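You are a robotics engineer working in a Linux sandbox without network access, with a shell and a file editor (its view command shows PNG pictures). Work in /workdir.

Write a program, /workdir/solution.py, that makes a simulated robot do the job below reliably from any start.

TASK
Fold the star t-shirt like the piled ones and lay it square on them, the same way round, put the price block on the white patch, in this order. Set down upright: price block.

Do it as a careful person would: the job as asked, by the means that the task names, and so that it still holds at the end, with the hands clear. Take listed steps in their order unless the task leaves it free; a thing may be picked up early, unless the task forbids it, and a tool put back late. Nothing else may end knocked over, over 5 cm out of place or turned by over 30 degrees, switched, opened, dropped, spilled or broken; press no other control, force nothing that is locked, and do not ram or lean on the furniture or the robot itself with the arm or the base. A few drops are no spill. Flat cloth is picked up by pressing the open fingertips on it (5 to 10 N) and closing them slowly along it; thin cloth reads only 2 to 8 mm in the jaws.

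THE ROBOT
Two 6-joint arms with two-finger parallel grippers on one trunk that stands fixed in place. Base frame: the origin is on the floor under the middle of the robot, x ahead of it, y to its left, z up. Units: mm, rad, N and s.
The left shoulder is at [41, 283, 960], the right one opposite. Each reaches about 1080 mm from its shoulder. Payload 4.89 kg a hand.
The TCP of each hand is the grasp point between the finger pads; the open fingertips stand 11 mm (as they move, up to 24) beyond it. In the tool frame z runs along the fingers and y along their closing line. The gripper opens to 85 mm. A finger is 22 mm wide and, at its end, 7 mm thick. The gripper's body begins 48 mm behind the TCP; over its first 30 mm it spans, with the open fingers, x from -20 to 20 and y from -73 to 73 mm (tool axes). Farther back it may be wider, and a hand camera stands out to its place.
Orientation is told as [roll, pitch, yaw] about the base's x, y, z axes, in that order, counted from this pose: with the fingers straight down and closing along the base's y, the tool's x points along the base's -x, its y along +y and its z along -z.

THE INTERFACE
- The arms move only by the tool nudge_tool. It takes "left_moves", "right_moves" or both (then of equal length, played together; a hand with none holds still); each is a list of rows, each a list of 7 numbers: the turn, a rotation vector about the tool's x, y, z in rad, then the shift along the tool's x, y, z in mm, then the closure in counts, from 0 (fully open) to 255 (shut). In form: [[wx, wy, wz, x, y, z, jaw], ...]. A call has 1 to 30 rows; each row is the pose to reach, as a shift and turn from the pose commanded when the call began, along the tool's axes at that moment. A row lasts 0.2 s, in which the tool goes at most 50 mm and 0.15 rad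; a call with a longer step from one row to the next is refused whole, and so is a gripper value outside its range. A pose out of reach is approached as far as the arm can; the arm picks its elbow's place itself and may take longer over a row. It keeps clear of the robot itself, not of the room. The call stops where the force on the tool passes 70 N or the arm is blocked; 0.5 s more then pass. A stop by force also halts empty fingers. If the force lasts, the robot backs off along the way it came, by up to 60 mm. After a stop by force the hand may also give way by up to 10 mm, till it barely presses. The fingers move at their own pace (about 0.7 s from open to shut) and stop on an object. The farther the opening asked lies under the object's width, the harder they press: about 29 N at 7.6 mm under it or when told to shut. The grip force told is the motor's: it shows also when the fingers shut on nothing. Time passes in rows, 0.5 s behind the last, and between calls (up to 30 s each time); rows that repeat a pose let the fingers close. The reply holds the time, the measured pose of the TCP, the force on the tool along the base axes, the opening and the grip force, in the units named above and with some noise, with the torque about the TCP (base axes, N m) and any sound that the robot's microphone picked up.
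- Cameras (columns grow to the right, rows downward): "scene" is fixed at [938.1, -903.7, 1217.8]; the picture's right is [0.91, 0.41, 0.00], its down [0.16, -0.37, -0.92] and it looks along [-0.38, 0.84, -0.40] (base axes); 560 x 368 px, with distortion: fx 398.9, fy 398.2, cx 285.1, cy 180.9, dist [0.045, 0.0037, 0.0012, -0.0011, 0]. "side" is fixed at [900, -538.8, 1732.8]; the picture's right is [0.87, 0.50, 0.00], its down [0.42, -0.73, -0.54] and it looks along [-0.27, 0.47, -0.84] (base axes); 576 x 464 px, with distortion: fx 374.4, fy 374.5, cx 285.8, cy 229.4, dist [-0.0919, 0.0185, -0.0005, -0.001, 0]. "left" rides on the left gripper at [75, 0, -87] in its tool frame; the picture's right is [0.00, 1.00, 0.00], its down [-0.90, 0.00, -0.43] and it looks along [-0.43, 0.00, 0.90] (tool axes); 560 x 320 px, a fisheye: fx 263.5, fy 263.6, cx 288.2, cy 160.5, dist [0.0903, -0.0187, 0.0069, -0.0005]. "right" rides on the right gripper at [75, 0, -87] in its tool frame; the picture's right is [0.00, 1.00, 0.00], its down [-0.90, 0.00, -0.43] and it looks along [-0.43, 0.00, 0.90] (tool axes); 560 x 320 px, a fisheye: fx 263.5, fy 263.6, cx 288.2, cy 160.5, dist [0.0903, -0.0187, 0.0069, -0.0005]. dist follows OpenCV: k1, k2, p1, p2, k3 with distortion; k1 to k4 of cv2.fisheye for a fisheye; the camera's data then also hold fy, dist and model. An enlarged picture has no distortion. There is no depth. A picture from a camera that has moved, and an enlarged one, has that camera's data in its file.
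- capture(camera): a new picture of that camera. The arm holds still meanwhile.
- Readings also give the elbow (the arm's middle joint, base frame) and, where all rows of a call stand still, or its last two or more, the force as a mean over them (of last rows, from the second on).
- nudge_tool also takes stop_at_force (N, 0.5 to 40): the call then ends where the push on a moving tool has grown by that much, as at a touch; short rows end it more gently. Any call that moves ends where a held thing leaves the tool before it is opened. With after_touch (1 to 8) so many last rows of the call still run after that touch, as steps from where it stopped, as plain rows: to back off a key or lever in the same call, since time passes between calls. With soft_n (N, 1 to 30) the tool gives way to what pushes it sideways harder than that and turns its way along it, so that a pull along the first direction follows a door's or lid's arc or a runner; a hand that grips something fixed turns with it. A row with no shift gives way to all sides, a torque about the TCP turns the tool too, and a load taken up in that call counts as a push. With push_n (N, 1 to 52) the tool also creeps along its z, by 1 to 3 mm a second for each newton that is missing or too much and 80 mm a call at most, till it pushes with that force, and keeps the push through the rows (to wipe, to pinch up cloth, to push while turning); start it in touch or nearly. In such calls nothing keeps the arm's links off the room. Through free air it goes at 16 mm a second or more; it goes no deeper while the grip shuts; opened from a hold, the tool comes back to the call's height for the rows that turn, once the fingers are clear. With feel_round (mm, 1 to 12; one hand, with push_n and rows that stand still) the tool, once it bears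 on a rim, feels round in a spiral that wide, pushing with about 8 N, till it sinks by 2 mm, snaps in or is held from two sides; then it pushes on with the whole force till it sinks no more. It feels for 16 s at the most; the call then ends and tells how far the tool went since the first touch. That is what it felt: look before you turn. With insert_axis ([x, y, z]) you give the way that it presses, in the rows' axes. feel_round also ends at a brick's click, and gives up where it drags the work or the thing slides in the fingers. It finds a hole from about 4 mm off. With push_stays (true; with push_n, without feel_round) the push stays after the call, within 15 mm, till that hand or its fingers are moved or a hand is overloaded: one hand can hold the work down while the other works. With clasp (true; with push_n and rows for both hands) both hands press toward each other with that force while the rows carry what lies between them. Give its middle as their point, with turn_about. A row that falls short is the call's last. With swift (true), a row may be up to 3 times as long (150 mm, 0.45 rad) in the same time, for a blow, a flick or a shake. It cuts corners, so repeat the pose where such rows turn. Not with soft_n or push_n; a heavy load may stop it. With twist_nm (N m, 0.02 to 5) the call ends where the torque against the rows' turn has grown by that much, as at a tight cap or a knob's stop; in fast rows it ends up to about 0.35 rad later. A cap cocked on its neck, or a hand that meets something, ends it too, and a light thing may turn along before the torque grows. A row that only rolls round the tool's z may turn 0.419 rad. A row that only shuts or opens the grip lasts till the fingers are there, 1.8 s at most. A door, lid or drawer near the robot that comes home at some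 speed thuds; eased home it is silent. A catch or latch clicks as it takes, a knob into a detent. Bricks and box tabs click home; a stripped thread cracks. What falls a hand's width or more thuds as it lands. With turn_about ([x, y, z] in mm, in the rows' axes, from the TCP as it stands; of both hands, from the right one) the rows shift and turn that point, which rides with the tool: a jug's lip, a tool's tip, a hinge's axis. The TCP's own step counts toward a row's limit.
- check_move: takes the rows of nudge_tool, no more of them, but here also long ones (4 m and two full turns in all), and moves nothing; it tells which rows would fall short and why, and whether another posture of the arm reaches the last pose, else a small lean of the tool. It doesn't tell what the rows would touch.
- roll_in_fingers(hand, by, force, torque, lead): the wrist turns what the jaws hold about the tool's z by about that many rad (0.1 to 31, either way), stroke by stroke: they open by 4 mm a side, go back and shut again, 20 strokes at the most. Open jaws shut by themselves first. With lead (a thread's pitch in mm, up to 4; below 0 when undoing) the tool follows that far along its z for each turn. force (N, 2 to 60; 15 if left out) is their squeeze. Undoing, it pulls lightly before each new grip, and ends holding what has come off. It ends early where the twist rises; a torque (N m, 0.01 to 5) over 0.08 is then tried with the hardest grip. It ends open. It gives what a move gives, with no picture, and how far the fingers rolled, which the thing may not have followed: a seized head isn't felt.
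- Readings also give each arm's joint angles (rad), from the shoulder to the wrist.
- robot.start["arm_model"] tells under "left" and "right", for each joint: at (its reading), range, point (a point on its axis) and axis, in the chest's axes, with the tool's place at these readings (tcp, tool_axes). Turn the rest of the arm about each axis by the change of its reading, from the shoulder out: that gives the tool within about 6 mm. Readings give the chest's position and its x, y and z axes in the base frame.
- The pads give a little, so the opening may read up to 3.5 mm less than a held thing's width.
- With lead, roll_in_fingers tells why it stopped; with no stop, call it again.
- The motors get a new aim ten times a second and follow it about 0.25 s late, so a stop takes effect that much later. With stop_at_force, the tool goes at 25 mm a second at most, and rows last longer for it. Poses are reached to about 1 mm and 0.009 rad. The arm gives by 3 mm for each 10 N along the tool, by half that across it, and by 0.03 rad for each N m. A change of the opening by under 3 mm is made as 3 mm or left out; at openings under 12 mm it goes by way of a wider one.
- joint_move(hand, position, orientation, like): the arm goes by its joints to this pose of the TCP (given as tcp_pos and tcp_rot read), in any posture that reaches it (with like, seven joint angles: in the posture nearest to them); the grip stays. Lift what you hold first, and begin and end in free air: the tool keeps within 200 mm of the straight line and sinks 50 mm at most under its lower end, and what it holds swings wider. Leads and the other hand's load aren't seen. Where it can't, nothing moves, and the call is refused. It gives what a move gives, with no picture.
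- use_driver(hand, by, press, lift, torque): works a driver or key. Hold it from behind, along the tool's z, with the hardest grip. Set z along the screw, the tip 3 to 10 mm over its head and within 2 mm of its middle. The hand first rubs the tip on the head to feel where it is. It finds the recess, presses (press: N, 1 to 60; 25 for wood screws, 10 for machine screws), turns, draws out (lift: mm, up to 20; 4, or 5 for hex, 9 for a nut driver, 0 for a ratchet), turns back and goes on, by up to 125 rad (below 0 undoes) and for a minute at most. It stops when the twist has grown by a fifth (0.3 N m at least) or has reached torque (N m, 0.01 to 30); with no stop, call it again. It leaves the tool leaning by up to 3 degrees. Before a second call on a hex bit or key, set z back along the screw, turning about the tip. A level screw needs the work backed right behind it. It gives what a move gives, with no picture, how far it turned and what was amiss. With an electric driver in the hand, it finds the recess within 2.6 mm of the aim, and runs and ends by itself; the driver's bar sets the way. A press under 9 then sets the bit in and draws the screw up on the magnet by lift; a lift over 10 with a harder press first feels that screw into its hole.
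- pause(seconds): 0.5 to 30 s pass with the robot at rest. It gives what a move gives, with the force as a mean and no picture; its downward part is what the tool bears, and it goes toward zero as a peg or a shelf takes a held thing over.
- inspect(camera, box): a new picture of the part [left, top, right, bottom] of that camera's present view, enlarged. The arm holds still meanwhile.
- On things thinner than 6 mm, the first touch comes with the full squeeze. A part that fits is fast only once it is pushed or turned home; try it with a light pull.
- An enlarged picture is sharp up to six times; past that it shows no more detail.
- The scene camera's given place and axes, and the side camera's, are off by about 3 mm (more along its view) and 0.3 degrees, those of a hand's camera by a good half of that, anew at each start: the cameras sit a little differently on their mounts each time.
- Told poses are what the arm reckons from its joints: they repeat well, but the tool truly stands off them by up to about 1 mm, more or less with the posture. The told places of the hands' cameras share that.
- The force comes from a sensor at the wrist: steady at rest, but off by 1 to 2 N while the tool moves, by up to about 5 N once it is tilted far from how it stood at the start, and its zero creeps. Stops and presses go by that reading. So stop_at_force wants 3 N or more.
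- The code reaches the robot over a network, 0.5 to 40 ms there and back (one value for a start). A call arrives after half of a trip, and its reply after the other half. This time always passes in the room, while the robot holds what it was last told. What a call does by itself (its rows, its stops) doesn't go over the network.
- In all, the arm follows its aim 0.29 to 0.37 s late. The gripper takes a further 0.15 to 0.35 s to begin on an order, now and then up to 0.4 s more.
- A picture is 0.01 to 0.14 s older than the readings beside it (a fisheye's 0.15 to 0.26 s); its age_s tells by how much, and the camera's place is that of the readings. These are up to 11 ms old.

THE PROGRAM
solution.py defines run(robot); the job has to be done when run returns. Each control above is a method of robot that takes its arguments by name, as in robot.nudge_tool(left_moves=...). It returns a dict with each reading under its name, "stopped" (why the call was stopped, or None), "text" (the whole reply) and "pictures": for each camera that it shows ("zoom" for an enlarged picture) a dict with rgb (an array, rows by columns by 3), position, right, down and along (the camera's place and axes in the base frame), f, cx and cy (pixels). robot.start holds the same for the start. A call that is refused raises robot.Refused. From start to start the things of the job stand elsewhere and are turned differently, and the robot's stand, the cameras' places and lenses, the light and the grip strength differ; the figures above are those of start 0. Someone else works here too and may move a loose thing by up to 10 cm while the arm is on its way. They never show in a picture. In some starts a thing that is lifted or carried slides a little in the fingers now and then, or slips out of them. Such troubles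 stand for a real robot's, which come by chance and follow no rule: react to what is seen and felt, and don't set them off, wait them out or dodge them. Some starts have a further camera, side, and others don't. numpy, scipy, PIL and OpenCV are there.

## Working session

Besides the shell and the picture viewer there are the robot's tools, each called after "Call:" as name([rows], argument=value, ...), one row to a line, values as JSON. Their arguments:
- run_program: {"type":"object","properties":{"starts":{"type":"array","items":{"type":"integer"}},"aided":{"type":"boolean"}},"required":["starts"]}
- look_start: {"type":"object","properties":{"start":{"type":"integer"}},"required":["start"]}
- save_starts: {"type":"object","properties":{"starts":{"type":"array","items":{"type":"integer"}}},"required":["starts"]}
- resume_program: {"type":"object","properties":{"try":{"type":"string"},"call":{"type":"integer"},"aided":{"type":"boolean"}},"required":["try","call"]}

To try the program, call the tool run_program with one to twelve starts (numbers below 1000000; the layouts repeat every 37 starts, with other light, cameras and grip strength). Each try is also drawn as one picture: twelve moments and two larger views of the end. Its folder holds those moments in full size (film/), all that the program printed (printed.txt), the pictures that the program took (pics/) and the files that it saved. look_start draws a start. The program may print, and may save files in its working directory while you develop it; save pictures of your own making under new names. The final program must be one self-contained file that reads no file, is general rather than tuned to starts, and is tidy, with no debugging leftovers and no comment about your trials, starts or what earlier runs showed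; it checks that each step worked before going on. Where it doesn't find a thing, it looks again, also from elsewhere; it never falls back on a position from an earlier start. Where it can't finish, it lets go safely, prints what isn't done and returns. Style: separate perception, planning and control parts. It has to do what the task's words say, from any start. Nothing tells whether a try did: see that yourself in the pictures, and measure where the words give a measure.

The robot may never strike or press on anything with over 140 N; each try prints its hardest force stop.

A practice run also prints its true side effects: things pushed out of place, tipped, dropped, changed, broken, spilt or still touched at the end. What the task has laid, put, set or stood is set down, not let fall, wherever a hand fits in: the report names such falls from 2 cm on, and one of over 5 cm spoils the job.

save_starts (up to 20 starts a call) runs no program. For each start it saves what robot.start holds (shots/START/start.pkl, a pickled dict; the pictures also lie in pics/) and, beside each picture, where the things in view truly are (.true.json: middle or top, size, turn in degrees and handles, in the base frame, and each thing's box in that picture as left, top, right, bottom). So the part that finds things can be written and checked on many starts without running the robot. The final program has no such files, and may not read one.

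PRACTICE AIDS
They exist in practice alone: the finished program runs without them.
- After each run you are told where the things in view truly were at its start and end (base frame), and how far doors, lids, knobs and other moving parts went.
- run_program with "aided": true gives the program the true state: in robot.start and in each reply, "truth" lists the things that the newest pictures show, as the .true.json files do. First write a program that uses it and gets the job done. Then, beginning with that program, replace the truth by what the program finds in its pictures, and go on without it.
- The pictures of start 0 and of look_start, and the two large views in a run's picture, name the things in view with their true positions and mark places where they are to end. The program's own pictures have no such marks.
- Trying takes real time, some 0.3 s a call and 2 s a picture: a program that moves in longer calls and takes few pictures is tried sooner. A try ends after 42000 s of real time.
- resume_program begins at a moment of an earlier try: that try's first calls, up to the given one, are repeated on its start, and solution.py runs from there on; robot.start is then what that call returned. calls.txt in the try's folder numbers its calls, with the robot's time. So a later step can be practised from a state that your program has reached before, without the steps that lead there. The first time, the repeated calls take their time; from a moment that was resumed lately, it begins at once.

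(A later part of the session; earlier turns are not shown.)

```bash
cd /workdir; cat dev/f5_job.py; cat dev/z_dev.py dev/x1.py
```

```text
# --------------------------------------------------------------------------
# The job
# --------------------------------------------------------------------------

LOOKOUTS = [{"left": (510, 400, 1310), "right": (510, -200, 1310)},
            {"left": (600, 150, 1310), "right": (600, -350, 1310)},
            {"left": (520, 600, 1310), "right": (560, 100, 1310)}]
PASSES, LAYS, MISFIT_LIMIT = 12, 3, 24.0
ASKEW = 2.43  # by how much the shirt lies turned when it is laid down by two opposite corners
FOUR_LAYERS = 3.2  # the least opening with both halves of the doubled shirt in the jaws


class Job:
    def __init__(self, robot):
        self.rig = Rig(robot)
        self.arms, self.site = self.rig.arms, Site()
        self.shoulder = None  # where the lying shirt is best taken up anew: about its left shoulder, if that is known
        self.tip_hand = None  # the hand that last took the shirt by a tip

    # Looking

    def look(self, hand, frame, u_range, v_range, z=0.0, step=1.5, swing=0.0):
        """A top view from a hand's camera. The other hand makes way unless it holds something."""
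        corners = np.array([frame.point(u, v, z) for u in u_range for v in v_range])
        arm, direction, other = self.arms[hand], self.site.table.angle + swing, OTHER[hand]
        if self.rig.holds(other):
            ways = self.rig.first_clear({hand: [view_from_above(arm, corners, direction - SIDE[hand] * 0.4 * k, 1.5 - 0.15 * k)]}
                                        for k in range(4))
        else:
            ways = {hand: [view_from_above(arm, corners, direction)], other: [parking(self.arms, self.site.table, other)]}
        self.rig.move(ways, rest=2)
        margin = np.array([-20, 20])
        return TopView(self.rig.enlarge(hand, corners), frame, u_range + margin, v_range + margin, z, step)

    def seek(self, what, find, hand, *where):
        """What a finder makes of a top view, looking from other sides till it finds something."""
        reason = ""
        for swing in (0.0, 0.45, -0.45):
            try:
                found = find(self.look(hand, *where, swing=swing))
            except Trouble as trouble:
                found, reason = None, f": {trouble}"
            if found is not None:
                return found
        raise Trouble(f"{what} is not to be seen{reason}")

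    def sight_board(self):
        for lookout in LOOKOUTS:
            self.rig.move({h: [(np.array(lookout[h], float), tool_frame(0, 0.2), JAW_WIDTH)] for h in HANDS}, rest=2)
            found = find_board([self.rig.capture(h) for h in HANDS])
            if found:
                return found
        raise Trouble("the pile and the white patch are not to be seen")

    def locate_pile(self):
        site = self.site
        site.pile, site.pile_size, site.pile_shirt = self.seek(
            "the pile", find_pile, "right", site.pile, (-140, 140), (-130, 130))

    def locate_patch(self):
        site = self.site
        site.patch = self.seek("the white patch", find_patch, "right", site.patch, (-80, 80), (-130, 130), 0, 1.0)

    def locate_tub(self):
        site = self.site
        site.tub = self.seek("the tub", find_tub, "left", site.table, (10, 410), (350, site.table_end + 50), TUB_HEIGHT, 2.0)

    def locate_shirt(self, v_range, about):
        """The frame of the shirt that lies chest up on the table, and its rim in that frame."""
        def find(view):
            shirt = find_star(view, about)
            return shirt and (shirt, Silhouette(view).rim_in(shirt))

        return self.seek("the star", find, "left", self.site.table, (0, 400), v_range, 6)

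    def survey(self):
        site = self.site
        board, star_height = self.sight_board()
        site.table = Frame(at_height(board.origin, self.rig.feel_height("right", board.point(60, 210, 12))), board.angle)
        site.patch = Frame(site.table.point(0, 0, BOARD_HEIGHT), board.angle)
        site.pile = Frame(site.patch.point(PATCH_TO_PILE, 0, star_height + 5), board.angle)
        edge = self.seek("the table's edge", find_edge, "left", site.table, (-140, 0), (170, 520), 0, 2.0)
        site.table = edge.at(0, edge.local(board.origin)[1])
        leftwards = site.table.at(0, 0, -np.pi / 2)
        end = self.seek("the table's end", find_edge, "left", leftwards, (-1000, -650), (40, 440), 0, 2.0)
        site.table_end = site.table.local(end.origin)[1]
        self.locate_pile()
        self.locate_tub()
        site.tub_home, site.board_home = site.tub, site.board()

    # The tub and the board

    def slide_tub(self, goal):
        rig, site = self.rig, self.site
        for _ in range(4):
            if dist(site.tub.origin, goal.origin) < 20 and abs(wrap(site.tub.angle - goal.angle)) < 0.15:
                return
            (p, rot), (q, end_rot) = wall_grips(self.arms["left"], [site.tub, goal])
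            try:
                rig.move({"left": [(p + 110 * UP, rot, 34), (p + 40 * UP,)]})
                if not rig.move({"left": [(p,)]}, stop_at_force=8):
                    rig.carry({"left": [(p - UP, rot, 0)]}, rest=3)
                    rig.carry({"left": [(p + 2 * UP,), (q + 2 * UP, end_rot), (q,)]})
            except Trouble as trouble:
                print(f"The tub: {trouble}.")
            rig.let_go(["left"], 30)
            self.locate_tub()
        raise Trouble("the tub does not go where it should")

    def make_room(self):
        self.slide_tub(self.site.tub_aside())

    def return_tub(self):
        self.locate_tub()
        self.slide_tub(self.site.tub_home)

    def shift_board(self, shift=0):
        """Pushes the board till it stands that far to the left of its place."""
        rig, site = self.rig, self.site
        for _ in range(4):
            distance, before = shift - site.board_shift(), site.board()
            if abs(distance) < 15:
                return
            (p, rot, _), (q, _, _) = board_push(self.arms["right"], before, distance)
            rig.move({"right": [lean(self.arms["right"], p + 120 * UP, rot), (p + 40 * UP, rot)]})
            rig.move({"right": [(p - 6 * UP,)]}, stop_at_force=4)
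            level = rig.aim["right"][0][2] + 0.5
            if level < p[2] + 4:
                rig.move({"right": [(at_height(p, level),), (at_height(q, level),)]}, stop_at_force=20)
            rig.move({"right": [(rig.aim["right"][0] - 15 * unit(q - p) + 3 * UP,)]})
            rig.let_go(["right"], 0)
            self.locate_patch()
            site.pile = Frame(site.pile.origin + site.board().origin - before.origin, site.patch.angle)
        raise Trouble("the board does not go where it should")

    # The shirt

    def take_from_tub(self):
        """Takes the shirt with the left hand if it is heaped in the tub; returns whether it was."""
        rig, site = self.rig, self.site
        view = self.look("left", site.tub, (-130, 130), (-150, 150), 40)
        heap = Silhouette(view, site.tub.beyond(view.points, TUB_SIZE) < 0)
        if heap.area < 12000:
            return False
        p = heap.middle()
        rot = tool_frame(site.table.angle, least_tilt(self.arms["left"], p, site.table.angle) or 0.0)
        for height in (58, 42, 30):
            rig.move({"left": [(p + 165 * UP, rot, 52), (p + height * UP,), (p + (height - 1) * UP, None, 0)]}, rest=4)
            if rig.holds("left"):
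                return True
        raise Trouble("the fingers get no hold of the heap")

    def pick_up(self):
        """Takes the shirt from the tub, the table or the pile; returns the hand that holds it."""
        site, near = self.site, self.shoulder
        self.shoulder = self.tip_hand = None
        if near is None and self.take_from_tub():
            return "left"
        view = self.look("left", site.table, (10, 450), (-280, site.table_end), 10, 2.5)
        shirt = Silhouette(view, site.board().beyond(view.points, BOARD_SIZE) > 20)
        if shirt.area > 5000:
            hand, pinch = pick_up_pinch(self.arms, site, shirt, shirt.middle() if near is None else near)
        else:
            shoulder = site.pile.point(60, 55, 20)
            hand, pinch = "right", Pinch(shoulder, self.arms["right"].outward(shoulder), 40)
        if not self.rig.pinch({hand: pinch}):
            self.shoulder = near
            raise Trouble("the fingers get no hold of the shirt")
        return hand

    def hold_up(self, hand, other_waypoint):
        """Lifts the shirt to where it hangs free, while the other hand makes way."""
        arm, tip, place = self.arms[hand], self.rig.tip(hand), hanging_place(self.arms, self.site.table)
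        way = [lean(arm, place.point(0, 0, HANG_HEIGHT), tool_frame(arm.outward(place.origin)), 1.2)]
        if tip[2] < place.origin[2] + 330:
            way.insert(0, lean(arm, at_height(tip, place.origin[2] + 340), tool_frame(arm.outward(tip)), 0.5))
        self.rig.move({hand: way, OTHER[hand]: [other_waypoint]})

    def sight_lowest(self, hand, depth, slant):
        """The lowest tip of the shirt that hangs from the other hand, sought about that far down; or None."""
        rig, top = self.rig, self.rig.tip(OTHER[hand])
        tip, pics = top - depth * UP, []
        for swing, rest in (-0.55, 9), (0.45, 2), (0.0, 2):
            direction = self.arms[hand].outward(top) + SIDE[hand] * swing
            rig.move({hand: [view_from_beside(at_height(top, tip[2]), direction)]}, rest=rest)
            pics.append(rig.capture(hand))
            if len(pics) > 1 and (tip := lowest_tip(pics, top, self.site.table.origin[2] + 70, slant)) is None:
                break
        return tip

    def take_lowest(self, hand):
        """The hand takes the lowest tip of the shirt that hangs from the other. Returns how far down that was.

        Below a sleeve, a hem corner and the other sleeve hang side by side: the hand takes the nearer one alone."""
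        rig, top, choosy = self.rig, self.rig.tip(OTHER[hand]), hand == "left"
        slant, opening, bite = (0.2, 54, 13) if choosy else (-0.03, 80, 15)
        rot = tool_frame(self.arms[hand].outward(top), 1.3)
        ahead = rot[:, 2]
        for depth, thickest in (360, 3.3), (400, 3.3), (280, 4.0), (440, 9.0):
            if not rig.holds(OTHER[hand]):
                raise Trouble("the shirt slipped out of a hand")
            tip = self.sight_lowest(hand, depth, slant)
            if tip is None:
                continue
            p = tip + bite * UP - 3 * ahead
            rig.move({hand: [(p - 110 * ahead - 45 * UP, rot, opening), (p + 5 * ahead - 28 * UP,), (p + 5 * ahead,), (p,)]})
            rig.shut(hand)
            if rig.holds(hand) and (rig.gap(hand) < thickest or not choosy):
                self.tip_hand = hand
                return dist(top, tip)
            rig.move({hand: [(p - 3 * ahead, None, 70), (p - 3 * ahead,), (p - 120 * ahead - 20 * UP,)]})
        raise Trouble("the fingers get no hold of the lowest tip")

    def take_corners(self, first):
        """Passes the shirt on by its lowest tips till both hands hold one. Returns how far apart those are."""
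        rig, table, second, by_tip = self.rig, self.site.table, OTHER[first], first == self.tip_hand
        self.hold_up(first, parking(self.arms, table, second))
        length = self.take_lowest(second)
        if by_tip:
            return length
        place = hanging_place(self.arms, table)
        rig.carry(way_through(self.arms, [(abreast(place, 0, 420, 0.8 * min(length, 400)), 0.9)]), 240)
        p = rig.aim[first][0]
        rig.move({first: [(p + UP, None, JAW_WIDTH)]}, rest=2)
        self.hold_up(second, (p - 220 * heading(self.arms[first].outward(place.origin)) + 40 * SIDE[first] * table.v,))
        return self.take_lowest(first)

    def lay_askew(self, length):
        """Lays the shirt down by two corners. The left hand keeps its hem corner; returns the shirt's frame."""
        rig, table = self.rig, self.site.table
        spread, lay = askew_lay(self.arms, table, hanging_place(self.arms, table), min(450, length + 20))
        rig.carry(spread, 240, rest=1)
        rig.carry(lay)
        left, right = map(rig.tip, HANDS)
        line = Frame((left + right) / 2, bearing(left - right) - np.pi / 2)
        rig.let_go(["right"], 45)
        silhouette = self.seek("the shirt", Silhouette, "right", table, (-10, 380), (140, 580), 5)
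        shirt, share = silhouette.fit(outline(-ARMPIT, SHOULDER), line.angle - ASKEW)
        mirrored, mirrored_share = silhouette.fit(outline(-SHOULDER, ARMPIT), line.angle + ASKEW)
        if mirrored_share > max(share, 0.75):
            self.shoulder = mirrored.point(-45, -100)
            raise Trouble("the hem corner was in the right hand")
        if share < 0.75:
            self.shoulder = line.point(0, 80 if find_star(silhouette.view, 0) else -80)
            raise Trouble("the hands did not hold opposite corners")
        self.tip_hand = "left"
        return shirt

    def lay_flat(self, shirt):
        """Takes the shoulder above the held hem corner and spreads the shirt by that side."""
        rig, table = self.rig, self.site.table
        shoulder = Pinch(shirt.point(-66, -145, 2), wrap(shirt.angle + np.pi), 30, apart=1)
        if not rig.pinch({"right": shoulder}):
            raise Trouble("the fingers get no hold of the shoulder")
        lift, lay = flat_lay(self.arms, table, {"left": (rig.tip("left"), tool_frame(table.angle)),
                                                "right": (rig.tip("right"), tool_frame(shoulder.direction, shoulder.tilt))})
        rig.carry(lift, 240, rest=3)
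        rig.carry(lay)
        rig.let_go(HANDS, 45)

    def double_up(self, shift):
        """Folds the hem half of the spread shirt under its chest half. Returns the frame of the fold."""
        rig, table = self.rig, self.site.table
        for _ in range(3):
            self.shoulder, self.tip_hand = table.point(50, 220), None  # of a shirt that lies on its chest
            shirt, rim = self.locate_shirt((130, 610), table.angle - np.pi / 2)
            self.shoulder = shirt.point(-45, 100)
            pinches = waist_pinches(table, shirt, rim)
            if rig.pinch(pinches):
                self.shoulder = None
                ways = rig.first_clear(half_lay(self.arms, table, shirt, pinches, shift))
                rig.carry({h: way[:3] for h, way in ways.items()}, rest=4)
                rig.carry({h: way[3:] for h, way in ways.items()}, 170)
                left, right = map(rig.tip, HANDS)
                rig.let_go(HANDS, 22)
                return Frame((left + right) / 2, bearing(left - right) - np.pi / 2)
            rig.let_go(HANDS, 32)
        raise Trouble("the fingers get no hold of the waist")

    def lay_on_pile(self, fold):
        """Lays the doubled shirt on the pile, turning both of its sides under on the way."""
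        rig, site = self.rig, self.site
        self.locate_pile()
        for shoulder in (-26, -32, -32, -40):
            shirt, rim = self.locate_shirt(site.table.local(fold.origin)[1] + np.array([-280, 80]), fold.angle)
            found, self.shoulder = find_waist_fold(rim), shirt.point(-45, 100)
            if found is None:
                raise Trouble("it is not evenly doubled")
            slope, waist = found
            pinches = side_pinches(shirt, waist + slope * SIDE_FOLD, shoulder)
            aside = pinches["left"].point - 60 * shirt.u + 165 * UP
            rig.move({"left": [lean(self.arms["left"], aside, tool_frame(shirt.angle, 0.3), gap=34)]})
            if rig.pinch(pinches) and rig.gap("right") > FOUR_LAYERS:
                break
            rig.let_go(HANDS, 40)
        else:
            raise Trouble("the fingers get no hold of the side fold")
        self.shoulder = None
        rise, carry = pile_lay(self.arms, site, shirt, pinches, waist)
        rig.carry(rig.first_clear(rise), 170)
        ways = rig.first_clear(carry)
        rig.carry({h: way[:6] for h, way in ways.items()}, rest=6)
        rig.carry({h: way[6:8] for h, way in ways.items()}, 150, rest=1)
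        rig.carry({h: way[8:] for h, way in ways.items()}, 150)
        rig.let_go(HANDS, 26)

    def keep_one_hold(self):
        """Opens the hands but for one that holds the shirt and may keep it. Returns that hand, or None."""
        keeper = next((h for h in HANDS if self.rig.holds(h) and self.shoulder is None), None)
        others = [h for h in HANDS if h != keeper and self.rig.opening[h] < 60]
        if others:
            self.rig.let_go(others, 60)
        return keeper

    def put_down(self):
        """Lays the shirt on the table if a hand still has it."""
        self.shoulder = None
        hand, table = self.keep_one_hold(), self.site.table
        if hand:
            self.hold_up(hand, parking(self.arms, table, OTHER[hand]))
            place = hanging_place(self.arms, table).point(0, 100, 40)
            self.rig.move({hand: [lean(self.arms[hand], place, tool_frame(self.arms[hand].outward(place)))]}, 150)
            self.rig.let_go([hand], 60)

    def fold_shirt(self):
        site, lays = self.site, 0
        shift = needed_shift(self.arms["left"], site)
        for _ in range(PASSES):
            try:
                if site.board_shift() > 25:
                    self.put_down()
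                    self.shift_board()
                length = self.take_corners(self.keep_one_hold() or self.pick_up())
                self.lay_flat(self.lay_askew(length))
                fold = self.double_up(shift)
                self.shift_board(shift)
                self.lay_on_pile(fold)
                lays += 1
                off = self.seek("the pile", lambda view: misfit(view, site), "right", site.pile, (-140, 140), (-120, 120), 25)
                if off <= MISFIT_LIMIT:
                    return
                if lays == LAYS:
                    print(f"Not done well: the shirt lies on the pile, but {off:.0f} mm off.")
                    return
                raise Trouble(f"it lies {off:.0f} mm off the pile")
            except Trouble as trouble:
                print(f"The shirt is taken up anew: {trouble}.")
        raise Trouble("it did not come out right")

    # The price block

    def move_block(self, block):
        """Carries the block to the patch, low and lengthwise, so that it would not tip if it slipped."""
        rig, patch, arm = self.rig, self.site.patch, self.arms["right"]
        p, rot = block_grip(arm, block, patch.angle + np.pi / 2)
        q, end_rot = block_grip(arm, patch, patch.angle + np.pi / 2)
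        rig.move({"right": [(p + 90 * UP, rot, 56)]}, rest=2)
        around = [block.point(u, v, BLOCK_HEIGHT) for u in (-60, 60) for v in (-60, 60)]
        again = find_block(TopView(rig.enlarge("right", around), block, (-60, 60), (-60, 60), BLOCK_HEIGHT))
        if again is None or dist(again.origin, block.origin) > 10:
            raise Trouble("it is no longer where it was seen")
        rig.move({"right": [(p + 32 * UP,)]})
        if rig.move({"right": [(p,)]}, stop_at_force=5):
            raise Trouble("the fingers met something")
        rig.carry({"right": [(p, rot, 0)]}, rest=4)
        if abs(rig.gap("right") - BLOCK_SIZE[0]) > 6:
            raise Trouble("the fingers do not hold it across its width")
        over = q + 24 * UP
        rig.carry({"right": [(at_height(p, over[2]),), (over + patch.local(p)[1] * patch.v, end_rot), (over,)]}, 120, rest=1)
        rig.move({"right": [(q - 3 * UP,)]}, 25, stop_at_force=4)

    def set_down_block(self):
        """Opens the right hand, first lowering what it may hold till that stands."""
        rig = self.rig
        p = rig.aim["right"][0]
        if rig.holds("right") and abs(rig.state["right_wrist_force"][2]) < 3 and p[2] > self.site.patch.origin[2] + 40:
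            rig.move({"right": [(at_height(p, self.site.table.origin[2] + BLOCK_HEIGHT - 5),)]}, 25, stop_at_force=4)
        rig.let_go(["right"], 56)

    def place_block(self):
        site = self.site
        self.locate_patch()
        for _ in range(6):
            block = site.on_support(
                self.seek("the price block", find_block, "right", site.table, (0, 300), (-320, 110), BLOCK_HEIGHT + 4))
            if site.on_patch(block):
                return
            try:
                self.move_block(block)
            except Trouble as trouble:
                print(f"The price block: {trouble}.")
            self.set_down_block()
        raise Trouble("it does not come to stand on the patch")

    # Ending

    def withdraw(self):
        self.rig.move({h: [parking(self.arms, self.site.table, h)] for h in HANDS})


def succeeds(step, what):
    try:
        step()
    except Trouble as trouble:
        print(f"Not done: {what}, as {trouble}.")
        return False
    return True


def run(robot):
    job = Job(robot)
    if not succeeds(job.survey, "the whole job"):
        return
    folded = succeeds(job.make_room, "folding the shirt") and succeeds(job.fold_shirt, "folding the shirt")
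    if not folded:
        print("Not done: placing the price block, which comes after the shirt.")
        succeeds(job.put_down, "laying the shirt down")
    succeeds(job.shift_board, "putting the board back")
    succeeds(job.return_tub, "putting the tub back")
    if folded:
        succeeds(job.place_block, "placing the price block")
    succeeds(job.withdraw, "taking the hands away")


# ---- development hooks ----
import time, pickle, os, traceback, builtins
_log=open('log.txt','w',buffering=1); _T0=time.time(); _N=[0]; _J=[None]
def LOG(*a): _log.write(' '.join(str(np.round(x,1).tolist() if isinstance(x,np.ndarray) else round(float(x),2) if isinstance(x,float) else x) for x in a)+'\n')
def print(*a): LOG('!!',*a); builtins.print(*[str(x)[:150] for x in a])
def START(): return int(os.getcwd().split('start')[-1].split('_')[0])
def SAVE(tag,**kw):
    os.makedirs('d',exist_ok=True); _N[0]+=1
    def pack(x):
        if isinstance(x,dict): return {k:(cv2.imencode('.png',v)[1].tobytes() if k=='rgb' else pack(v)) for k,v in x.items()}
        if isinstance(x,(list,tuple)): return [pack(v) for v in x]
        if isinstance(x,Frame): return {'origin':x.origin,'angle':x.angle}
        return x
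    pickle.dump(pack(kw),open(f'd/{_N[0]:03d}_{tag}.pkl','wb'))
def STAR(rig): return next((t for t in rig.state.get('truth') or [] if 'star' in t['name']),None)
def _wrap(owner,name,after=None,before=None):
    f=owner[name] if isinstance(owner,dict) else getattr(owner,name)
    def g(*a,**k):
        if before: before(*a,**k)
        r=f(*a,**k)
        if after:
            try: after(r,*a,**k)
            except Exception: LOG('hook',name,traceback.format_exc()[-200:])
        return r
    owner.__setitem__(name,g) if isinstance(owner,dict) else setattr(owner,name,g)
def _trace(s,rig,control,**k):
    if control=='nudge_tool':
        hs=[h for h in HANDS if h+'_moves' in k]
        LOG(f"   t={s['t']} r={time.time()-_T0:.0f} n={len(k[hs[0]+'_moves'])}",*[f"{h[0]}:{np.round(s[h+'_tcp_pos']).astype(int).tolist()} F{s[h+'_wrist_force']} gap {s[h+'_finger_gap']}" for h in hs],(s['stopped'] or '')[:90],s['text'][max(0,s['text'].find('short')-100):][:250] if 'short' in s.get('text','') else '')
    if control=='check_move' and 'short' in s['text']: LOG('   check',s['text'][:160])
    if control=='inspect': rig.ZOOM=s['pictures']['zoom']
    if control=='capture': rig.WHOLE=s['pictures'][k['camera']]; rig.TRUTH=s.get('truth')
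_wrap(Rig,'_call',_trace)
_STAGE=['']
def _stage(n):
    def b(job,*a,**k): _STAGE[0]=n; _J[0]=job; LOG('==',n)
    _wrap(Job,n,before=b)
for _n in 'survey make_room shift_board put_down return_tub pick_up take_corners lay_askew lay_flat double_up lay_on_pile place_block withdraw'.split(): _stage(_n)
def _looked(view,job,hand,frame,ur,vr,z=0.0,step=1.5,swing=0.0):
    rig=job.rig; T=job.site.table; SAVE(_STAGE[0],pic=rig.ZOOM,frame=frame,ur=ur,vr=vr,z=z,step=step,truth=rig.TRUTH,T=T)
    t=STAR(rig)
    if t and _STAGE[0] in('lay_askew','double_up','lay_on_pile'): LOG('   truth',np.round(T.local(np.array(t['own_corners']+[t['neck']]))).astype(int).tolist(),t['lies_open'],'top',t['top_z']-740)
_wrap(Job,'look',_looked)
def _fr(F): return None if F is None else (np.round(F.origin).astype(int).tolist(),round(float(np.degrees(F.angle)),1))
def _sought(r,job,what,*a): LOG('seek',what,_fr(r) if isinstance(r,Frame) else [_fr(x) if isinstance(x,Frame) else np.round(x).tolist() if np.size(x)<3 else '' for x in r] if isinstance(r,tuple) else r if isinstance(r,float) else '')
_wrap(Job,'seek',_sought)
_wrap(Rig,'feel_height',lambda r,*a:LOG('height',r))
_G=globals()
_wrap(_G,'find_board',lambda r,pics:(SAVE('board',pics=pics),LOG('board',r and (_fr(r[0]),round(r[1])))))
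def _tip(r,pics,top,floor,slant):
    if len(pics)==3 or r is None:
        rig=_J[0].rig; t=STAR(rig); SAVE('hang',pics=pics,top=top,truth=t,tip=r)
        if r is None: return LOG('TIP none')
        if t: oc=np.array(t['own_corners']); i=int(np.linalg.norm(oc-r,axis=1).argmin()); LOG('TIP',i,r-oc[i],round(dist(top,r)),(top[2]-oc[:,2]))
        else: LOG('TIP ?',round(dist(top,r)))
_wrap(_G,'lowest_tip',_tip)
_wrap(Silhouette,'fit',lambda r,*a:LOG('fit',float(r[1]),_fr(r[0])))
_wrap(_G,'waist_pinches',lambda r,T,S,rim:LOG('flat hem',rim[np.abs(rim[:,1])<60,0].min(),[S.local(p.point) for p in r.values()]))
_wrap(_G,'find_waist_fold',lambda r,rim:LOG('half waist',r and np.array(r)*[100,1],'top',rim[np.abs(rim[:,1])<100,0].max(),'end',rim[np.abs(rim[:,1]+112)<11,0].max(),'b',rim[:,1].min(),rim[:,1].max()))
_wrap(Rig,'pinch',lambda r,rig,ps:LOG('pinch',r,{h:round(float(p.tilt),2) for h,p in ps.items()}))
_wrap(Rig,'first_clear',lambda r,rig,c:LOG('tilts',{h:round(float(np.arccos(-w[-1][1][2,2])),2) for h,w in r.items()}))
def _misfit(r,view,site):
    rig=_J[0].rig; P=site.pile; S=find_star(view,P.angle); rim=Silhouette(view).rim_in(P); t=STAR(rig)
    LOG('PILED',float(r),'star',S and site.pile_shirt.local(S.point(-161,0))+[161,0],S and float(np.degrees(S.angle-P.angle)),'rim',rim.min(0),rim.max(0))
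    if t:
        LOG('PILED truth',np.round(P.local(np.array(t['corners']))).astype(int).tolist(),t.get('size'),'top',t['top_z']-P.origin[2],'neck',P.local(t['neck']),'own',np.round(P.local(np.array(t['own_corners']))).astype(int).tolist(),'pile',[(np.round(P.local(x['centre'])).tolist(),round(x['yaw']+90-np.degrees(P.angle))) for x in rig.state['truth'] if 'folded' in x['name']])
    SAVE('piled',pic=rig.ZOOM,frame=P,ur=(-140,140),vr=(-140,140),z=25,step=1.5,truth=t,T=site.table)
    box=[P.point(a,b,c) for a in(-125,125) for b in(-105,105) for c in(-45,45)]
    SNAP('end',box)
    if SIDES:
        for tag,d in(('near',0),('right',1.35)):
            rot=tool_frame(P.angle+d,0.75); cam=P.point(0,0,160)-330*heading(P.angle+d)
            try: rig.move({'right':[(cam-rot@CAMERA_IN_TOOL,rot,85)]},rest=1); SAVE(tag,pic=rig.enlarge('right',box))
            except Trouble as e: LOG('side view',e)
SIDES=True
_wrap(_G,'misfit',_misfit)
def SNAP(tag,pts,cam='scene'):
    robot=_J[0].rig.robot; v=robot.capture(camera=cam)['pictures'][cam]; px=project(v,pts); size=np.array(v['rgb'].shape[1::-1])
    low=np.clip(px.min(0)-10,0,size-30); high=np.clip(px.max(0)+10,low+30,size)
    SAVE(tag,pic=robot.inspect(camera=cam,box=[int(x) for x in(*low,*high)])['pictures']['zoom'])
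_run=run
def run(robot):
    try:
        if 'EXPERIMENT' in _G: EXPERIMENT()
        _run(robot)
    except Exception: print(traceback.format_exc()[-140:]); LOG(traceback.format_exc())

def EXPERIMENT():
    global PASSES, LAYS, MISFIT_LIMIT
    PASSES, LAYS, MISFIT_LIMIT = 3, 2, 17
```

```bash
cd /workdir; cat dev/sum.sh; cat dev/build.sh; ls runs | tail -5; ls runs/023* | head -30; dev/sum.sh 023 150 | head -150
```

```text
#!/bin/bash
cd /workdir/runs; for d in $1_*; do s=${d##*start}; echo -n "$s L$((${s%%_*}%37)): "; grep -E "^(!!|TIP|fit|pinch F|flat|half|PILED [0-9i]|tilts|Trace)" $d/log.txt | sed -E "s/TIP ([0-9?]) (\[[^]]*\] )?([0-9]+).*/T\1:\3/; s/fit ([0-9.]+).*/f\1/; s/flat hem ([-0-9]+).*/hem\1/; s/The shirt is taken up anew: //; s/a move ended early: //; s/'left': //; s/'right': //; s/tilts //; s/; the commanded.*//; s/ b -.*//; s/half waist //" | cut -c1-90 | tr '\n' ';' | cut -c1-${2:-900}; echo; done
#!/bin/bash
cd /workdir/dev; cat "$@" > ../solution.py; python3 -m py_compile ../solution.py && echo built
023_start3462
023_start3467
023_start3469
023_start3470
023_start3474
runs/023_start3441:
calls.txt
d
film
film.png
log.txt
pics
printed.txt
solution.py

runs/023_start3442:
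calls.txt
d
film
film.png
log.txt
pics
printed.txt
solution.py

runs/023_start3444:
calls.txt
d
film
film.png
log.txt
pics
printed.txt
solution.py

3441 L0: T3:270;T1:458;{0.2};f1.0;f0.48;hem-432;{0.0, 0.0};[-2.7, -219.4] top 4.26 end -0.41;{0.3, 0.3};{0.5, 0.3};PILED 23.49 star [-13.3, 0.9] 1.98 rim [-119

3442 L1: T3:269;T1:435;{0.2};f0.98;f0.45;hem-431;{0.42, 0.2};[0.2, -220.5] top -1.67 end -5.51;{0.36, 0.55};{0.8, 0.38};PILED 18.79 star [-8.3, -10.0] -1.07 ri

3444 L3: !! Not done: the whole job, as the pile and the white patch are not to be seen.;

3455 L14: T3:260;T1:458;{0.2};f0.97;f0.44;hem-440;{0.39, 0.24};[-4.2, -217.4] top 12.54 end -0.06;{0.36, 0.5};{1.06, 0.42};PILED 16.06 star [-2.2, -0.3] -4.0 ri

3458 L17: T3:259;T1:463;{0.28};f1.0;f0.32;hem-436;{0.0, 0.05};[-5.8, -222.1] top -2.02 end -19.31;{0.3, 0.25};{0.3, 0.3};PILED 23.76 star [2.7, 0.9] -3.62 rim [

3459 L18: T3:259;T1:449;{0.41};f1.0;f0.46;hem-419;{0.35, 0.61};[-7.6, -220.1] top 2.75 end -4.52;{0.35, 0.63};{0.5, 0.47};PILED 26.91 star [6.7, -6.0] -7.46 rim

3460 L19: T3:257;T1:454;{0.34};f1.0;f0.47;hem-431;{0.05, 0.25};[-3.5, -223.8] top 2.09 end -12.81;{0.3, 0.5};{0.4, 0.31};PILED 21.5 star [4.3, -1.8] -7.02 rim [

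3462 L21: T3:242;T1:458;{0.14};f1.0;f0.46;hem-433;{0.15, 0.0};[-4.2, -221.1] top -0.43 end -6.38;{0.32, 0.25};{0.95, 0.31};PILED 23.92 star [5.2, -2.2] -2.99 ri

3467 L26: T3:266;T1:439;T1:444;{0.2};f0.94;f0.31;hem-433;{0.1, 0.0};[-4.2, -214.7] top 18.61 end 12.04;{0.32, 0.35};{0.7, 0.31};PILED 20.02 star [-6.7, 1.6] -2.

3469 L28: T3:255;T1:458;!! stopped in row 14 (left hand): the force on the tool passed its limit at 72 N (the read;T3:428;!! stopped in row 14 (left hand): the 

3470 L29: T3:272;T1:464;{0.28};f0.81;f0.42;pinch False {0.0};!! the fingers get no hold of the shoulder.;T3:477;{0.28};f0.91;f0.5;hem-433;{0.43, 0.2};[-3.5, -21

3474 L33: T3:262;T2:454;{0.2};f0.64;f0.65;!! the hands did not hold opposite corners.;T1:362;T3:437;{0.2};f0.35;f0.84;!! the hem corner was in the right hand.;T
```

```bash
cd /workdir; dev/sum.sh 023 1300; grep -h "PILED truth" runs/023*/log.txt | cut -c1-220
```

```text
3441 L0: T3:270;T1:458;{0.2};f1.0;f0.48;hem-432;{0.0, 0.0};[-2.7, -219.4] top 4.26 end -0.41;{0.3, 0.3};{0.5, 0.3};PILED 23.49 star [-13.3, 0.9] 1.98 rim [-119.5, -90.8] [106.7, 113.5];!! it lies 23 mm off the pile.;T1:435;T3:445;{0.2};f0.98;f0.32;hem-436;{0.0, 0.0};[-0.1, -221.4] top 6.53 end 1.75;{0.3, 0.3};{0.5, 0.3};PILED 29.47 star [-9.5, 9.4] 2.21 rim [-109.4, -90.5] [112.8, 119.5];!! Not done well: the shirt lies on the pile, but 29 mm off.;

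3442 L1: T3:269;T1:435;{0.2};f0.98;f0.45;hem-431;{0.42, 0.2};[0.2, -220.5] top -1.67 end -5.51;{0.36, 0.55};{0.8, 0.38};PILED 18.79 star [-8.3, -10.0] -1.07 rim [-113.5, -99.5] [99.4, 109.0];!! it lies 19 mm off the pile.;T2:300;T2:307;T2:296;T2:312;!! the fingers get no hold of the lowest tip.;T2:300;T2:307;T2:300;T2:312;!! the fingers get no hold of the lowest tip.;!! Not done: folding the shirt, as it did not come out right.;!! Not done: placing the price block, which comes after the shirt.;

3444 L3: !! Not done: the whole job, as the pile and the white patch are not to be seen.;

3455 L14: T3:260;T1:458;{0.2};f0.97;f0.44;hem-440;{0.39, 0.24};[-4.2, -217.4] top 12.54 end -0.06;{0.36, 0.5};{1.06, 0.42};PILED 16.06 star [-2.2, -0.3] -4.0 rim [-110.5, -97.8] [120.3, 106.0];

3458 L17: T3:259;T1:463;{0.28};f1.0;f0.32;hem-436;{0.0, 0.05};[-5.8, -222.1] top -2.02 end -19.31;{0.3, 0.25};{0.3, 0.3};PILED 23.76 star [2.7, 0.9] -3.62 rim [-106.0, -96.5] [114.8, 112.0];!! it lies 24 mm off the pile.;T1:420;T3:435;{0.28};f0.55;f0.48;!! the hands did not hold opposite corners.;T3:301;T1:426;{0.28};f0.63;f0.33;!! the hands did not hold opposite corners.;!! Not done: folding the shirt, as it did not come out right.;!! Not done: placing the price block, which comes after the shirt.;

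3459 L18: T3:259;T1:449;{0.41};f1.0;f0.46;hem-419;{0.35, 0.61};[-7.6, -220.1] top 2.75 end -4.52;{0.35, 0.63};{0.5, 0.47};PILED 26.91 star [6.7, -6.0] -7.46 rim [-112.0, -95.0] [123.6, 109.0];!! it lies 27 mm off the pile.;T1:406;T3:448;{0.41};f0.77;f0.47;hem-418;{0.35, 0.66};[2.3, -221.5] top 1.25 end -27.43;[5.0, -223.0] top 3.5 end -33.6;[6.4, -222.5] top 2.68 end -35.93;{0.31, 0.55};{0.45, 0.43};PILED 21.02 star [6.0, 4.9] -8.51 rim [-127.0, -111.4] [114.9, 113.2];!! Not done well: the shirt lies on the pile, but 21 mm off.;

3460 L19: T3:257;T1:454;{0.34};f1.0;f0.47;hem-431;{0.05, 0.25};[-3.5, -223.8] top 2.09 end -12.81;{0.3, 0.5};{0.4, 0.31};PILED 21.5 star [4.3, -1.8] -7.02 rim [-109.0, -102.2] [118.5, 109.0];!! it lies 22 mm off the pile.;T1:408;T3:454;{0.34};f0.64;f0.44;!! the hands did not hold opposite corners.;T3:299;T1:411;{0.34};f0.42;f0.41;!! the hands did not hold opposite corners.;!! Not done: folding the shirt, as it did not come out right.;!! Not done: placing the price block, which comes after the shirt.;

3462 L21: T3:242;T1:458;{0.14};f1.0;f0.46;hem-433;{0.15, 0.0};[-4.2, -221.1] top -0.43 end -6.38;{0.32, 0.25};{0.95, 0.31};PILED 23.92 star [5.2, -2.2] -2.99 rim [-109.0, -96.5] [125.4, 113.5];!! it lies 24 mm off the pile.;T1:400;T2:444;{0.14};f0.4;f0.5;!! the hands did not hold opposite corners.;T1:338;T3:423;T3:428;{0.14};f0.46;f0.52;!! the hands did not hold opposite corners.;!! Not done: folding the shirt, as it did not come out right.;!! Not done: placing the price block, which comes after the shirt.;

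3467 L26: T3:266;T1:439;T1:444;{0.2};f0.94;f0.31;hem-433;{0.1, 0.0};[-4.2, -214.7] top 18.61 end 12.04;{0.32, 0.35};{0.7, 0.31};PILED 20.02 star [-6.7, 1.6] -2.87 rim [-109.0, -97.9] [111.3, 109.0];!! it lies 20 mm off the pile.;T2:288;T2:287;T2:287;T0:460;{0.2};f0.45;f0.92;!! the hem corner was in the right hand.;T0:445;T2:426;{0.2};f0.49;f0.42;!! the hands did not hold opposite corners.;!! Not done: folding the shirt, as it did not come out right.;!! Not done: placing the price block, which comes after the shirt.;

3469 L28: T3:255;T1:458;!! stopped in row 14 (left hand): the force on the tool passed its limit at 72 N (the read;T3:428;!! stopped in row 14 (left hand): the force on the tool passed its limit at 73 N (the read;T3:437;T3:426;T1:411;{0.33};f0.98;f0.3;hem-426;{0.0, 0.4};[-4.1, -221.0] top 3.14 end -26.33;[-4.0, -222.3] top 5.38 end -27.81;{0.3, 0.35};{0.3, 0.3};PILED 23.37 star [-3.5, 8.3] -4.4 rim [-120.7, -104.0] [120.3, 115.0];!! it lies 23 mm off the pile.;!! Not done: folding the shirt, as it did not come out right.;!! Not done: placing the price block, which comes after the shirt.;

3470 L29: T3:272;T1:464;{0.28};f0.81;f0.42;pinch False {0.0};!! the fingers get no hold of the shoulder.;T3:477;{0.28};f0.91;f0.5;hem-433;{0.43, 0.2};[-3.5, -217.5] top -4.87 end -22.89;{0.39, 0.45};{0.82, 0.38};PILED 33.13 star [-12.6, 8.3] 1.9 rim [-117.9, -87.5] [101.0, 122.5];!! it lies 33 mm off the pile.;T2:277;T2:289;T2:261;T2:331;{0.28};f0.44;f0.55;!! the hands did not hold opposite corners.;!! Not done: folding the shirt, as it did not come out right.;!! Not done: placing the price block, which comes after the shirt.;!! The tub: the load slipped out of a hand.;!! The tub: the load slipped out of a hand.;!! Not done: putting the tub back, as the tub does not go where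 it should.;

3474 L33: T3:262;T2:454;{0.2};f0.64;f0.65;!! the hands did not hold opposite corners.;T1:362;T3:437;{0.2};f0.35;f0.84;!! the hem corner was in the right hand.;T1:436;T3:444;{0.2};f0.35;f0.58;!! the hands did not hold opposite corners.;!! Not done: folding the shirt, as it did not come out right.;!! Not done: placing the price block, which comes after the shirt.;

PILED truth [[-118, 109], [-105, -86], [101, -85], [97, 101]] None top 35.82 neck [100.4, 13.6] own [[64, 29], [89, -71], [20, 23], [-9, 30]] pile [([5.0, -4.0], -1), ([15.0, -1.0], -3)]
PILED truth [[-93, 111], [-109, -77], [120, -69], [128, 93]] None top 38.82 neck [114.5, 18.1] own [[101, 17], [95, -74], [47, -84], [8, 8]] pile [([4.0, -4.0], -1), ([14.0, -1.0], -3)]
PILED truth [[-89, 110], [-108, -89], [103, -97], [116, 91]] None top 32.52 neck [98.4, -15.2] own [[101, 48], [78, -53], [18, 31], [28, 19]] pile [([8.0, 1.0], -1), ([18.0, 6.0], -4)]
PILED truth [[-85, 62], [-97, -76], [112, -85], [132, 84]] None top 50.05 neck [118.7, 5.6] own [[108, 2], [82, -64], [33, -47], [37, 23]] pile [([8.0, 2.0], -1), ([19.0, 6.0], -3)]
PILED truth [[-99, -81], [108, -87], [113, 94], [-85, 104]] None top 37.29 neck [114.4, 1.5] own [[86, 11], [84, -92], [31, 23], [18, 18]] pile [([3.0, -2.0], 0), ([13.0, -0.0], -3)]
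PILED truth [[-78, 106], [-98, -92], [103, -85], [124, 97]] None top 41.2 neck [118.2, -17.5] own [[110, 33], [81, -53], [-3, 30], [53, 16]] pile [([5.0, -1.0], 0), ([15.0, 3.0], -3)]
PILED truth [[-119, -93], [86, -94], [103, 96], [-98, 111]] None top 40.2 neck [115.6, -5.1] own [[41, -14], [56, -46], [21, -70], [14, 0]] pile [([4.0, -3.0], -1), ([16.0, 6.0], -3)]
PILED truth [[-106, -73], [96, -95], [121, 97], [-52, 121]] None top 39.42 neck [122.5, -14.5] own [[97, 18], [84, -66], [32, -78], [55, 5]] pile [([6.0, -0.0], -1), ([16.0, 4.0], -3)]
PILED truth [[-98, -81], [113, -81], [130, 97], [-77, 94]] None top 40.24 neck [123.1, -1.6] own [[127, 26], [88, -74], [30, 30], [61, 25]] pile [([8.0, 0.0], -1), ([17.0, -3.0], -3)]
PILED truth [[-76, 102], [-99, -79], [123, -88], [129, 92]] None top 37.08 neck [106.3, 3.3] own [[121, 28], [90, -42], [-5, -11], [26, 12]] pile [([3.0, -1.0], -1), ([13.0, 3.0], -4)]
PILED truth [[-105, 100], [-107, -95], [67, -108], [93, 104]] None top 37.47 neck [123.5, 1.4] own [[38, -15], [73, -86], [21, -70], [17, 1]] pile [([4.0, -5.0], -1), ([18.0, 6.0], -2)]
PILED truth [[-108, -75], [89, -82], [78, 110], [-91, 97]] None top 56.01 neck [113.1, 24.6] own [[29, -30], [70, -61], [23, 30], [-2, 25]] pile [([12.0, -2.0], 0), ([22.0, -4.0], -3)]
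```

```bash
cd /workdir; for s in 3441 3470 3474; do echo == $s; grep -A3 "== lay_askew" runs/023_start$s/log.txt | cut -c1-200; done; cat tmp/t_edges.py; cat dev/lib.py
```

```text
== 3441
== lay_askew
   t=88.6 r=1389 n=13 l:[563, 384, 1117] F[0.4, -1.1, -1.5] gap 3.2 r:[571, -43, 1118] F[0.1, 0.4, -0.3] gap 2.9  
   t=93.0 r=1489 n=14 l:[902, 401, 789] F[0.2, -0.3, -0.4] gap 3.2 r:[908, -51, 788] F[-0.1, 0.6, 0.1] gap 2.9  
   t=96.0 r=1566 n=9 r:[903, -53, 919] F[0.1, 0.7, -1.6] gap 45.2  
--
== lay_askew
   t=266.3 r=4831 n=12 l:[564, 384, 1116] F[0.2, -1.0, -1.4] gap 2.9 r:[570, -44, 1116] F[0.8, 0.8, -0.9] gap 4.1  
   t=270.7 r=4946 n=14 l:[903, 402, 786] F[-0.2, -0.6, -0.7] gap 2.9 r:[907, -51, 785] F[-0.3, 0.6, -0.5] gap 4.1  
   t=273.7 r=5009 n=9 r:[902, -53, 915] F[1.0, 0.2, -0.6] gap 44.7  
== 3470
== lay_askew
   t=84.8 r=1331 n=13 l:[662, 351, 1118] F[-0.3, -0.5, 0.0] gap 2.1 r:[662, -76, 1117] F[1.3, -0.3, -1.7] gap 2.1  
   t=88.2 r=1399 n=14 l:[1002, 365, 789] F[0.0, 0.5, -0.3] gap 2.1 r:[998, -88, 788] F[0.6, -0.7, -1.7] gap 2.1  
   t=91.3 r=1462 n=9 r:[986, -92, 915] F[0.3, -0.1, -1.7] gap 45.3  
--
== lay_askew
   t=135.1 r=2453 n=12 l:[662, 352, 1118] F[-0.4, -0.4, 0.0] gap 2.1 r:[664, -76, 1112] F[1.1, 0.0, -1.9] gap 5.1  
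   t=139.4 r=2574 n=14 l:[1001, 365, 789] F[-0.5, -0.7, -0.2] gap 2.1 r:[997, -88, 782] F[1.4, -0.2, -1.8] gap 5.1  
   t=142.5 r=2637 n=9 r:[987, -92, 909] F[1.3, -0.3, -2.0] gap 45.3  
--
== lay_askew
   t=360.6 r=6253 n=12 l:[662, 302, 1115] F[-0.1, -0.8, 0.4] gap 3.6 r:[664, -26, 1113] F[0.4, -0.3, -1.4] gap 2.7  
   t=364.1 r=6335 n=14 l:[1000, 316, 785] F[-1.1, -2.5, 0.1] gap 3.6 r:[995, -41, 781] F[0.8, 2.7, -1.9] gap 2.7  
   t=367.3 r=6407 n=9 r:[982, -46, 908] F[1.0, -0.9, -2.1] gap 44.7  
== 3474
== lay_askew
   t=82.2 r=1243 n=13 l:[512, 400, 1118] F[0.6, -0.3, -0.7] gap 2.5 r:[515, -26, 1117] F[0.4, 1.4, -1.3] gap 2.5  
   t=85.7 r=1337 n=14 l:[852, 416, 789] F[0.6, -1.1, 0.0] gap 2.5 r:[853, -35, 790] F[0.4, 1.6, -1.2] gap 2.5  
   t=88.7 r=1411 n=9 r:[847, -38, 920] F[0.6, 0.6, -1.2] gap 45.7  
--
== lay_askew
   t=151.5 r=2820 n=12 l:[513, 403, 1114] F[1.3, -0.7, -0.4] gap 2.9 r:[515, -26, 1117] F[0.9, 1.2, -1.4] gap 3.2  
   t=155.2 r=2919 n=14 l:[852, 417, 785] F[0.9, -0.9, 0.2] gap 2.9 r:[853, -35, 789] F[-0.7, 0.4, -0.7] gap 3.2  
   t=158.2 r=2999 n=9 r:[848, -38, 919] F[0.1, 0.7, -1.6] gap 45.4  
--
== lay_askew
   t=225.6 r=4324 n=13 l:[514, 399, 1116] F[0.5, -0.9, -0.6] gap 2.5 r:[514, -26, 1117] F[0.2, 1.8, -1.3] gap 4.0  
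   t=229.0 r=4399 n=14 l:[852, 416, 785] F[0.1, -1.9, 0.6] gap 2.5 r:[853, -35, 790] F[0.4, 2.8, -0.2] gap 4.0  
   t=232.1 r=4463 n=9 r:[848, -37, 918] F[0.8, 4.7, -3.1] gap 46.1  
import sys; sys.path.insert(0,'/workdir/dev')
from lib import *
for run in sys.argv[1].split(','):
    rows=[]
    for f in G(run+'_*','piled'):
        d=LD(f); v=view_of(d); P=d['frame']; rim=Silhouette(v).rim_in(P); S=find_star(v,P.angle)
        side=lambda u,s:s*(s*rim[np.abs(rim[:,0]-u)<8,1]).max() if (np.abs(rim[:,0]-u)<8).any() else np.nan
        end=lambda w,s:s*(s*rim[np.abs(rim[:,1]-w)<8,0]).max()
        st=P.local(S.point(-161,0)) if S else [np.nan]*2
        r=[side(u,1) for u in(-80,0,65)]+[side(u,-1) for u in(-80,0,65)]+[end(w,-1) for w in(60,0,-60)]+[end(w,1) for w in(60,-60)]+[*st,np.degrees(S.angle-P.angle) if S else np.nan]
        rows.append(r)
        if len(sys.argv)>2: print(name(f)[4:8],int(name(f)[4:8])%37,np.round(r).astype(int).tolist())
    if rows: print(run,len(rows),'mean',np.nanmean(rows,0).round().astype(int).tolist(),'\n   sd',np.nanstd(rows,0).round().astype(int).tolist())
print('left(u=-80,0,65) right(same) near(v=60,0,-60) far(60,-60) star(u,v) angle')
import pickle,glob,os,sys,json
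import numpy as np,cv2
sys.path.insert(0,'/workdir/dev')
for f in('f1_geom.py','f2_see.py','f3_plan.py'): exec(open('/workdir/dev/'+f).read())
from sheet import sheet
def unpack(x):
    if isinstance(x,dict):
        if set(x)=={'origin','angle'}: return Frame(x['origin'],x['angle'])
        return {k:(cv2.imdecode(np.frombuffer(v,np.uint8),1) if k=='rgb' else unpack(v)) for k,v in x.items()}
    if isinstance(x,list): return [unpack(v) for v in x]
    return x
def LD(f): return unpack(pickle.load(open(f,'rb')))
def G(run,tag): return sorted(glob.glob(f'/workdir/runs/{run}/d/*_{tag}.pkl'),key=lambda f:(f.split('/')[3][:3],int(f.split('start')[1].split('/')[0].split('_')[0]),f))
def name(f): return f.split('/')[3].replace('_start','/')+' '+os.path.basename(f)[:-4]
def bgr(p,txt=None):
    im=np.ascontiguousarray((p['rgb'] if isinstance(p,dict) else p)[:,:,::-1])
    if txt: cv2.putText(im,txt,(3,13),0,0.42,(0,255,255),1)
    return im
def rectify(pic,T,ur,vr,z,res=1.5):
    U,V=np.meshgrid(np.arange(ur[1],ur[0],-res),np.arange(vr[1],vr[0],-res),indexing='ij')
    q=project(pic,T.origin+U[...,None]*T.u+V[...,None]*T.v+UP*z).astype(np.float32)
    return cv2.remap(pic['rgb'],q[...,0],q[...,1],cv2.INTER_LINEAR)
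def show(ims,cols,w): sheet(ims,'/workdir/tmp/s.jpg',cols,w,w)
def view_of(d):
    m=np.array([-20,20]); return TopView(d['pic'],d['frame'],d['ur']+m,d['vr']+m,d['z'],d['step'])
def truth(i):
    th={}
    for f in glob.glob(f'/workdir/shots/{i%37}/pics/*.true.json'):
        for t in json.load(open(f))['things']: th[t['name']]=t
    return th
def tile(f,w,gamma=1.0):
    d=LD(f)
    if 'frame' in d:
        m=np.array([-20,20]); ur,vr=d['ur']+m,d['vr']+m
        im=rectify(d['pic'],d['frame'],ur,vr,d['z'],max(vr[1]-vr[0],(ur[1]-ur[0])/1.0)/w)
    else:
        im=(d['pic'] if 'pic' in d else d['pics'][-1])['rgb']; k=min(w/im.shape[1],0.88*w/im.shape[0]); im=cv2.resize(im,None,fx=k,fy=k,interpolation=cv2.INTER_AREA)
    return bgr(im,name(f)[4:])
```

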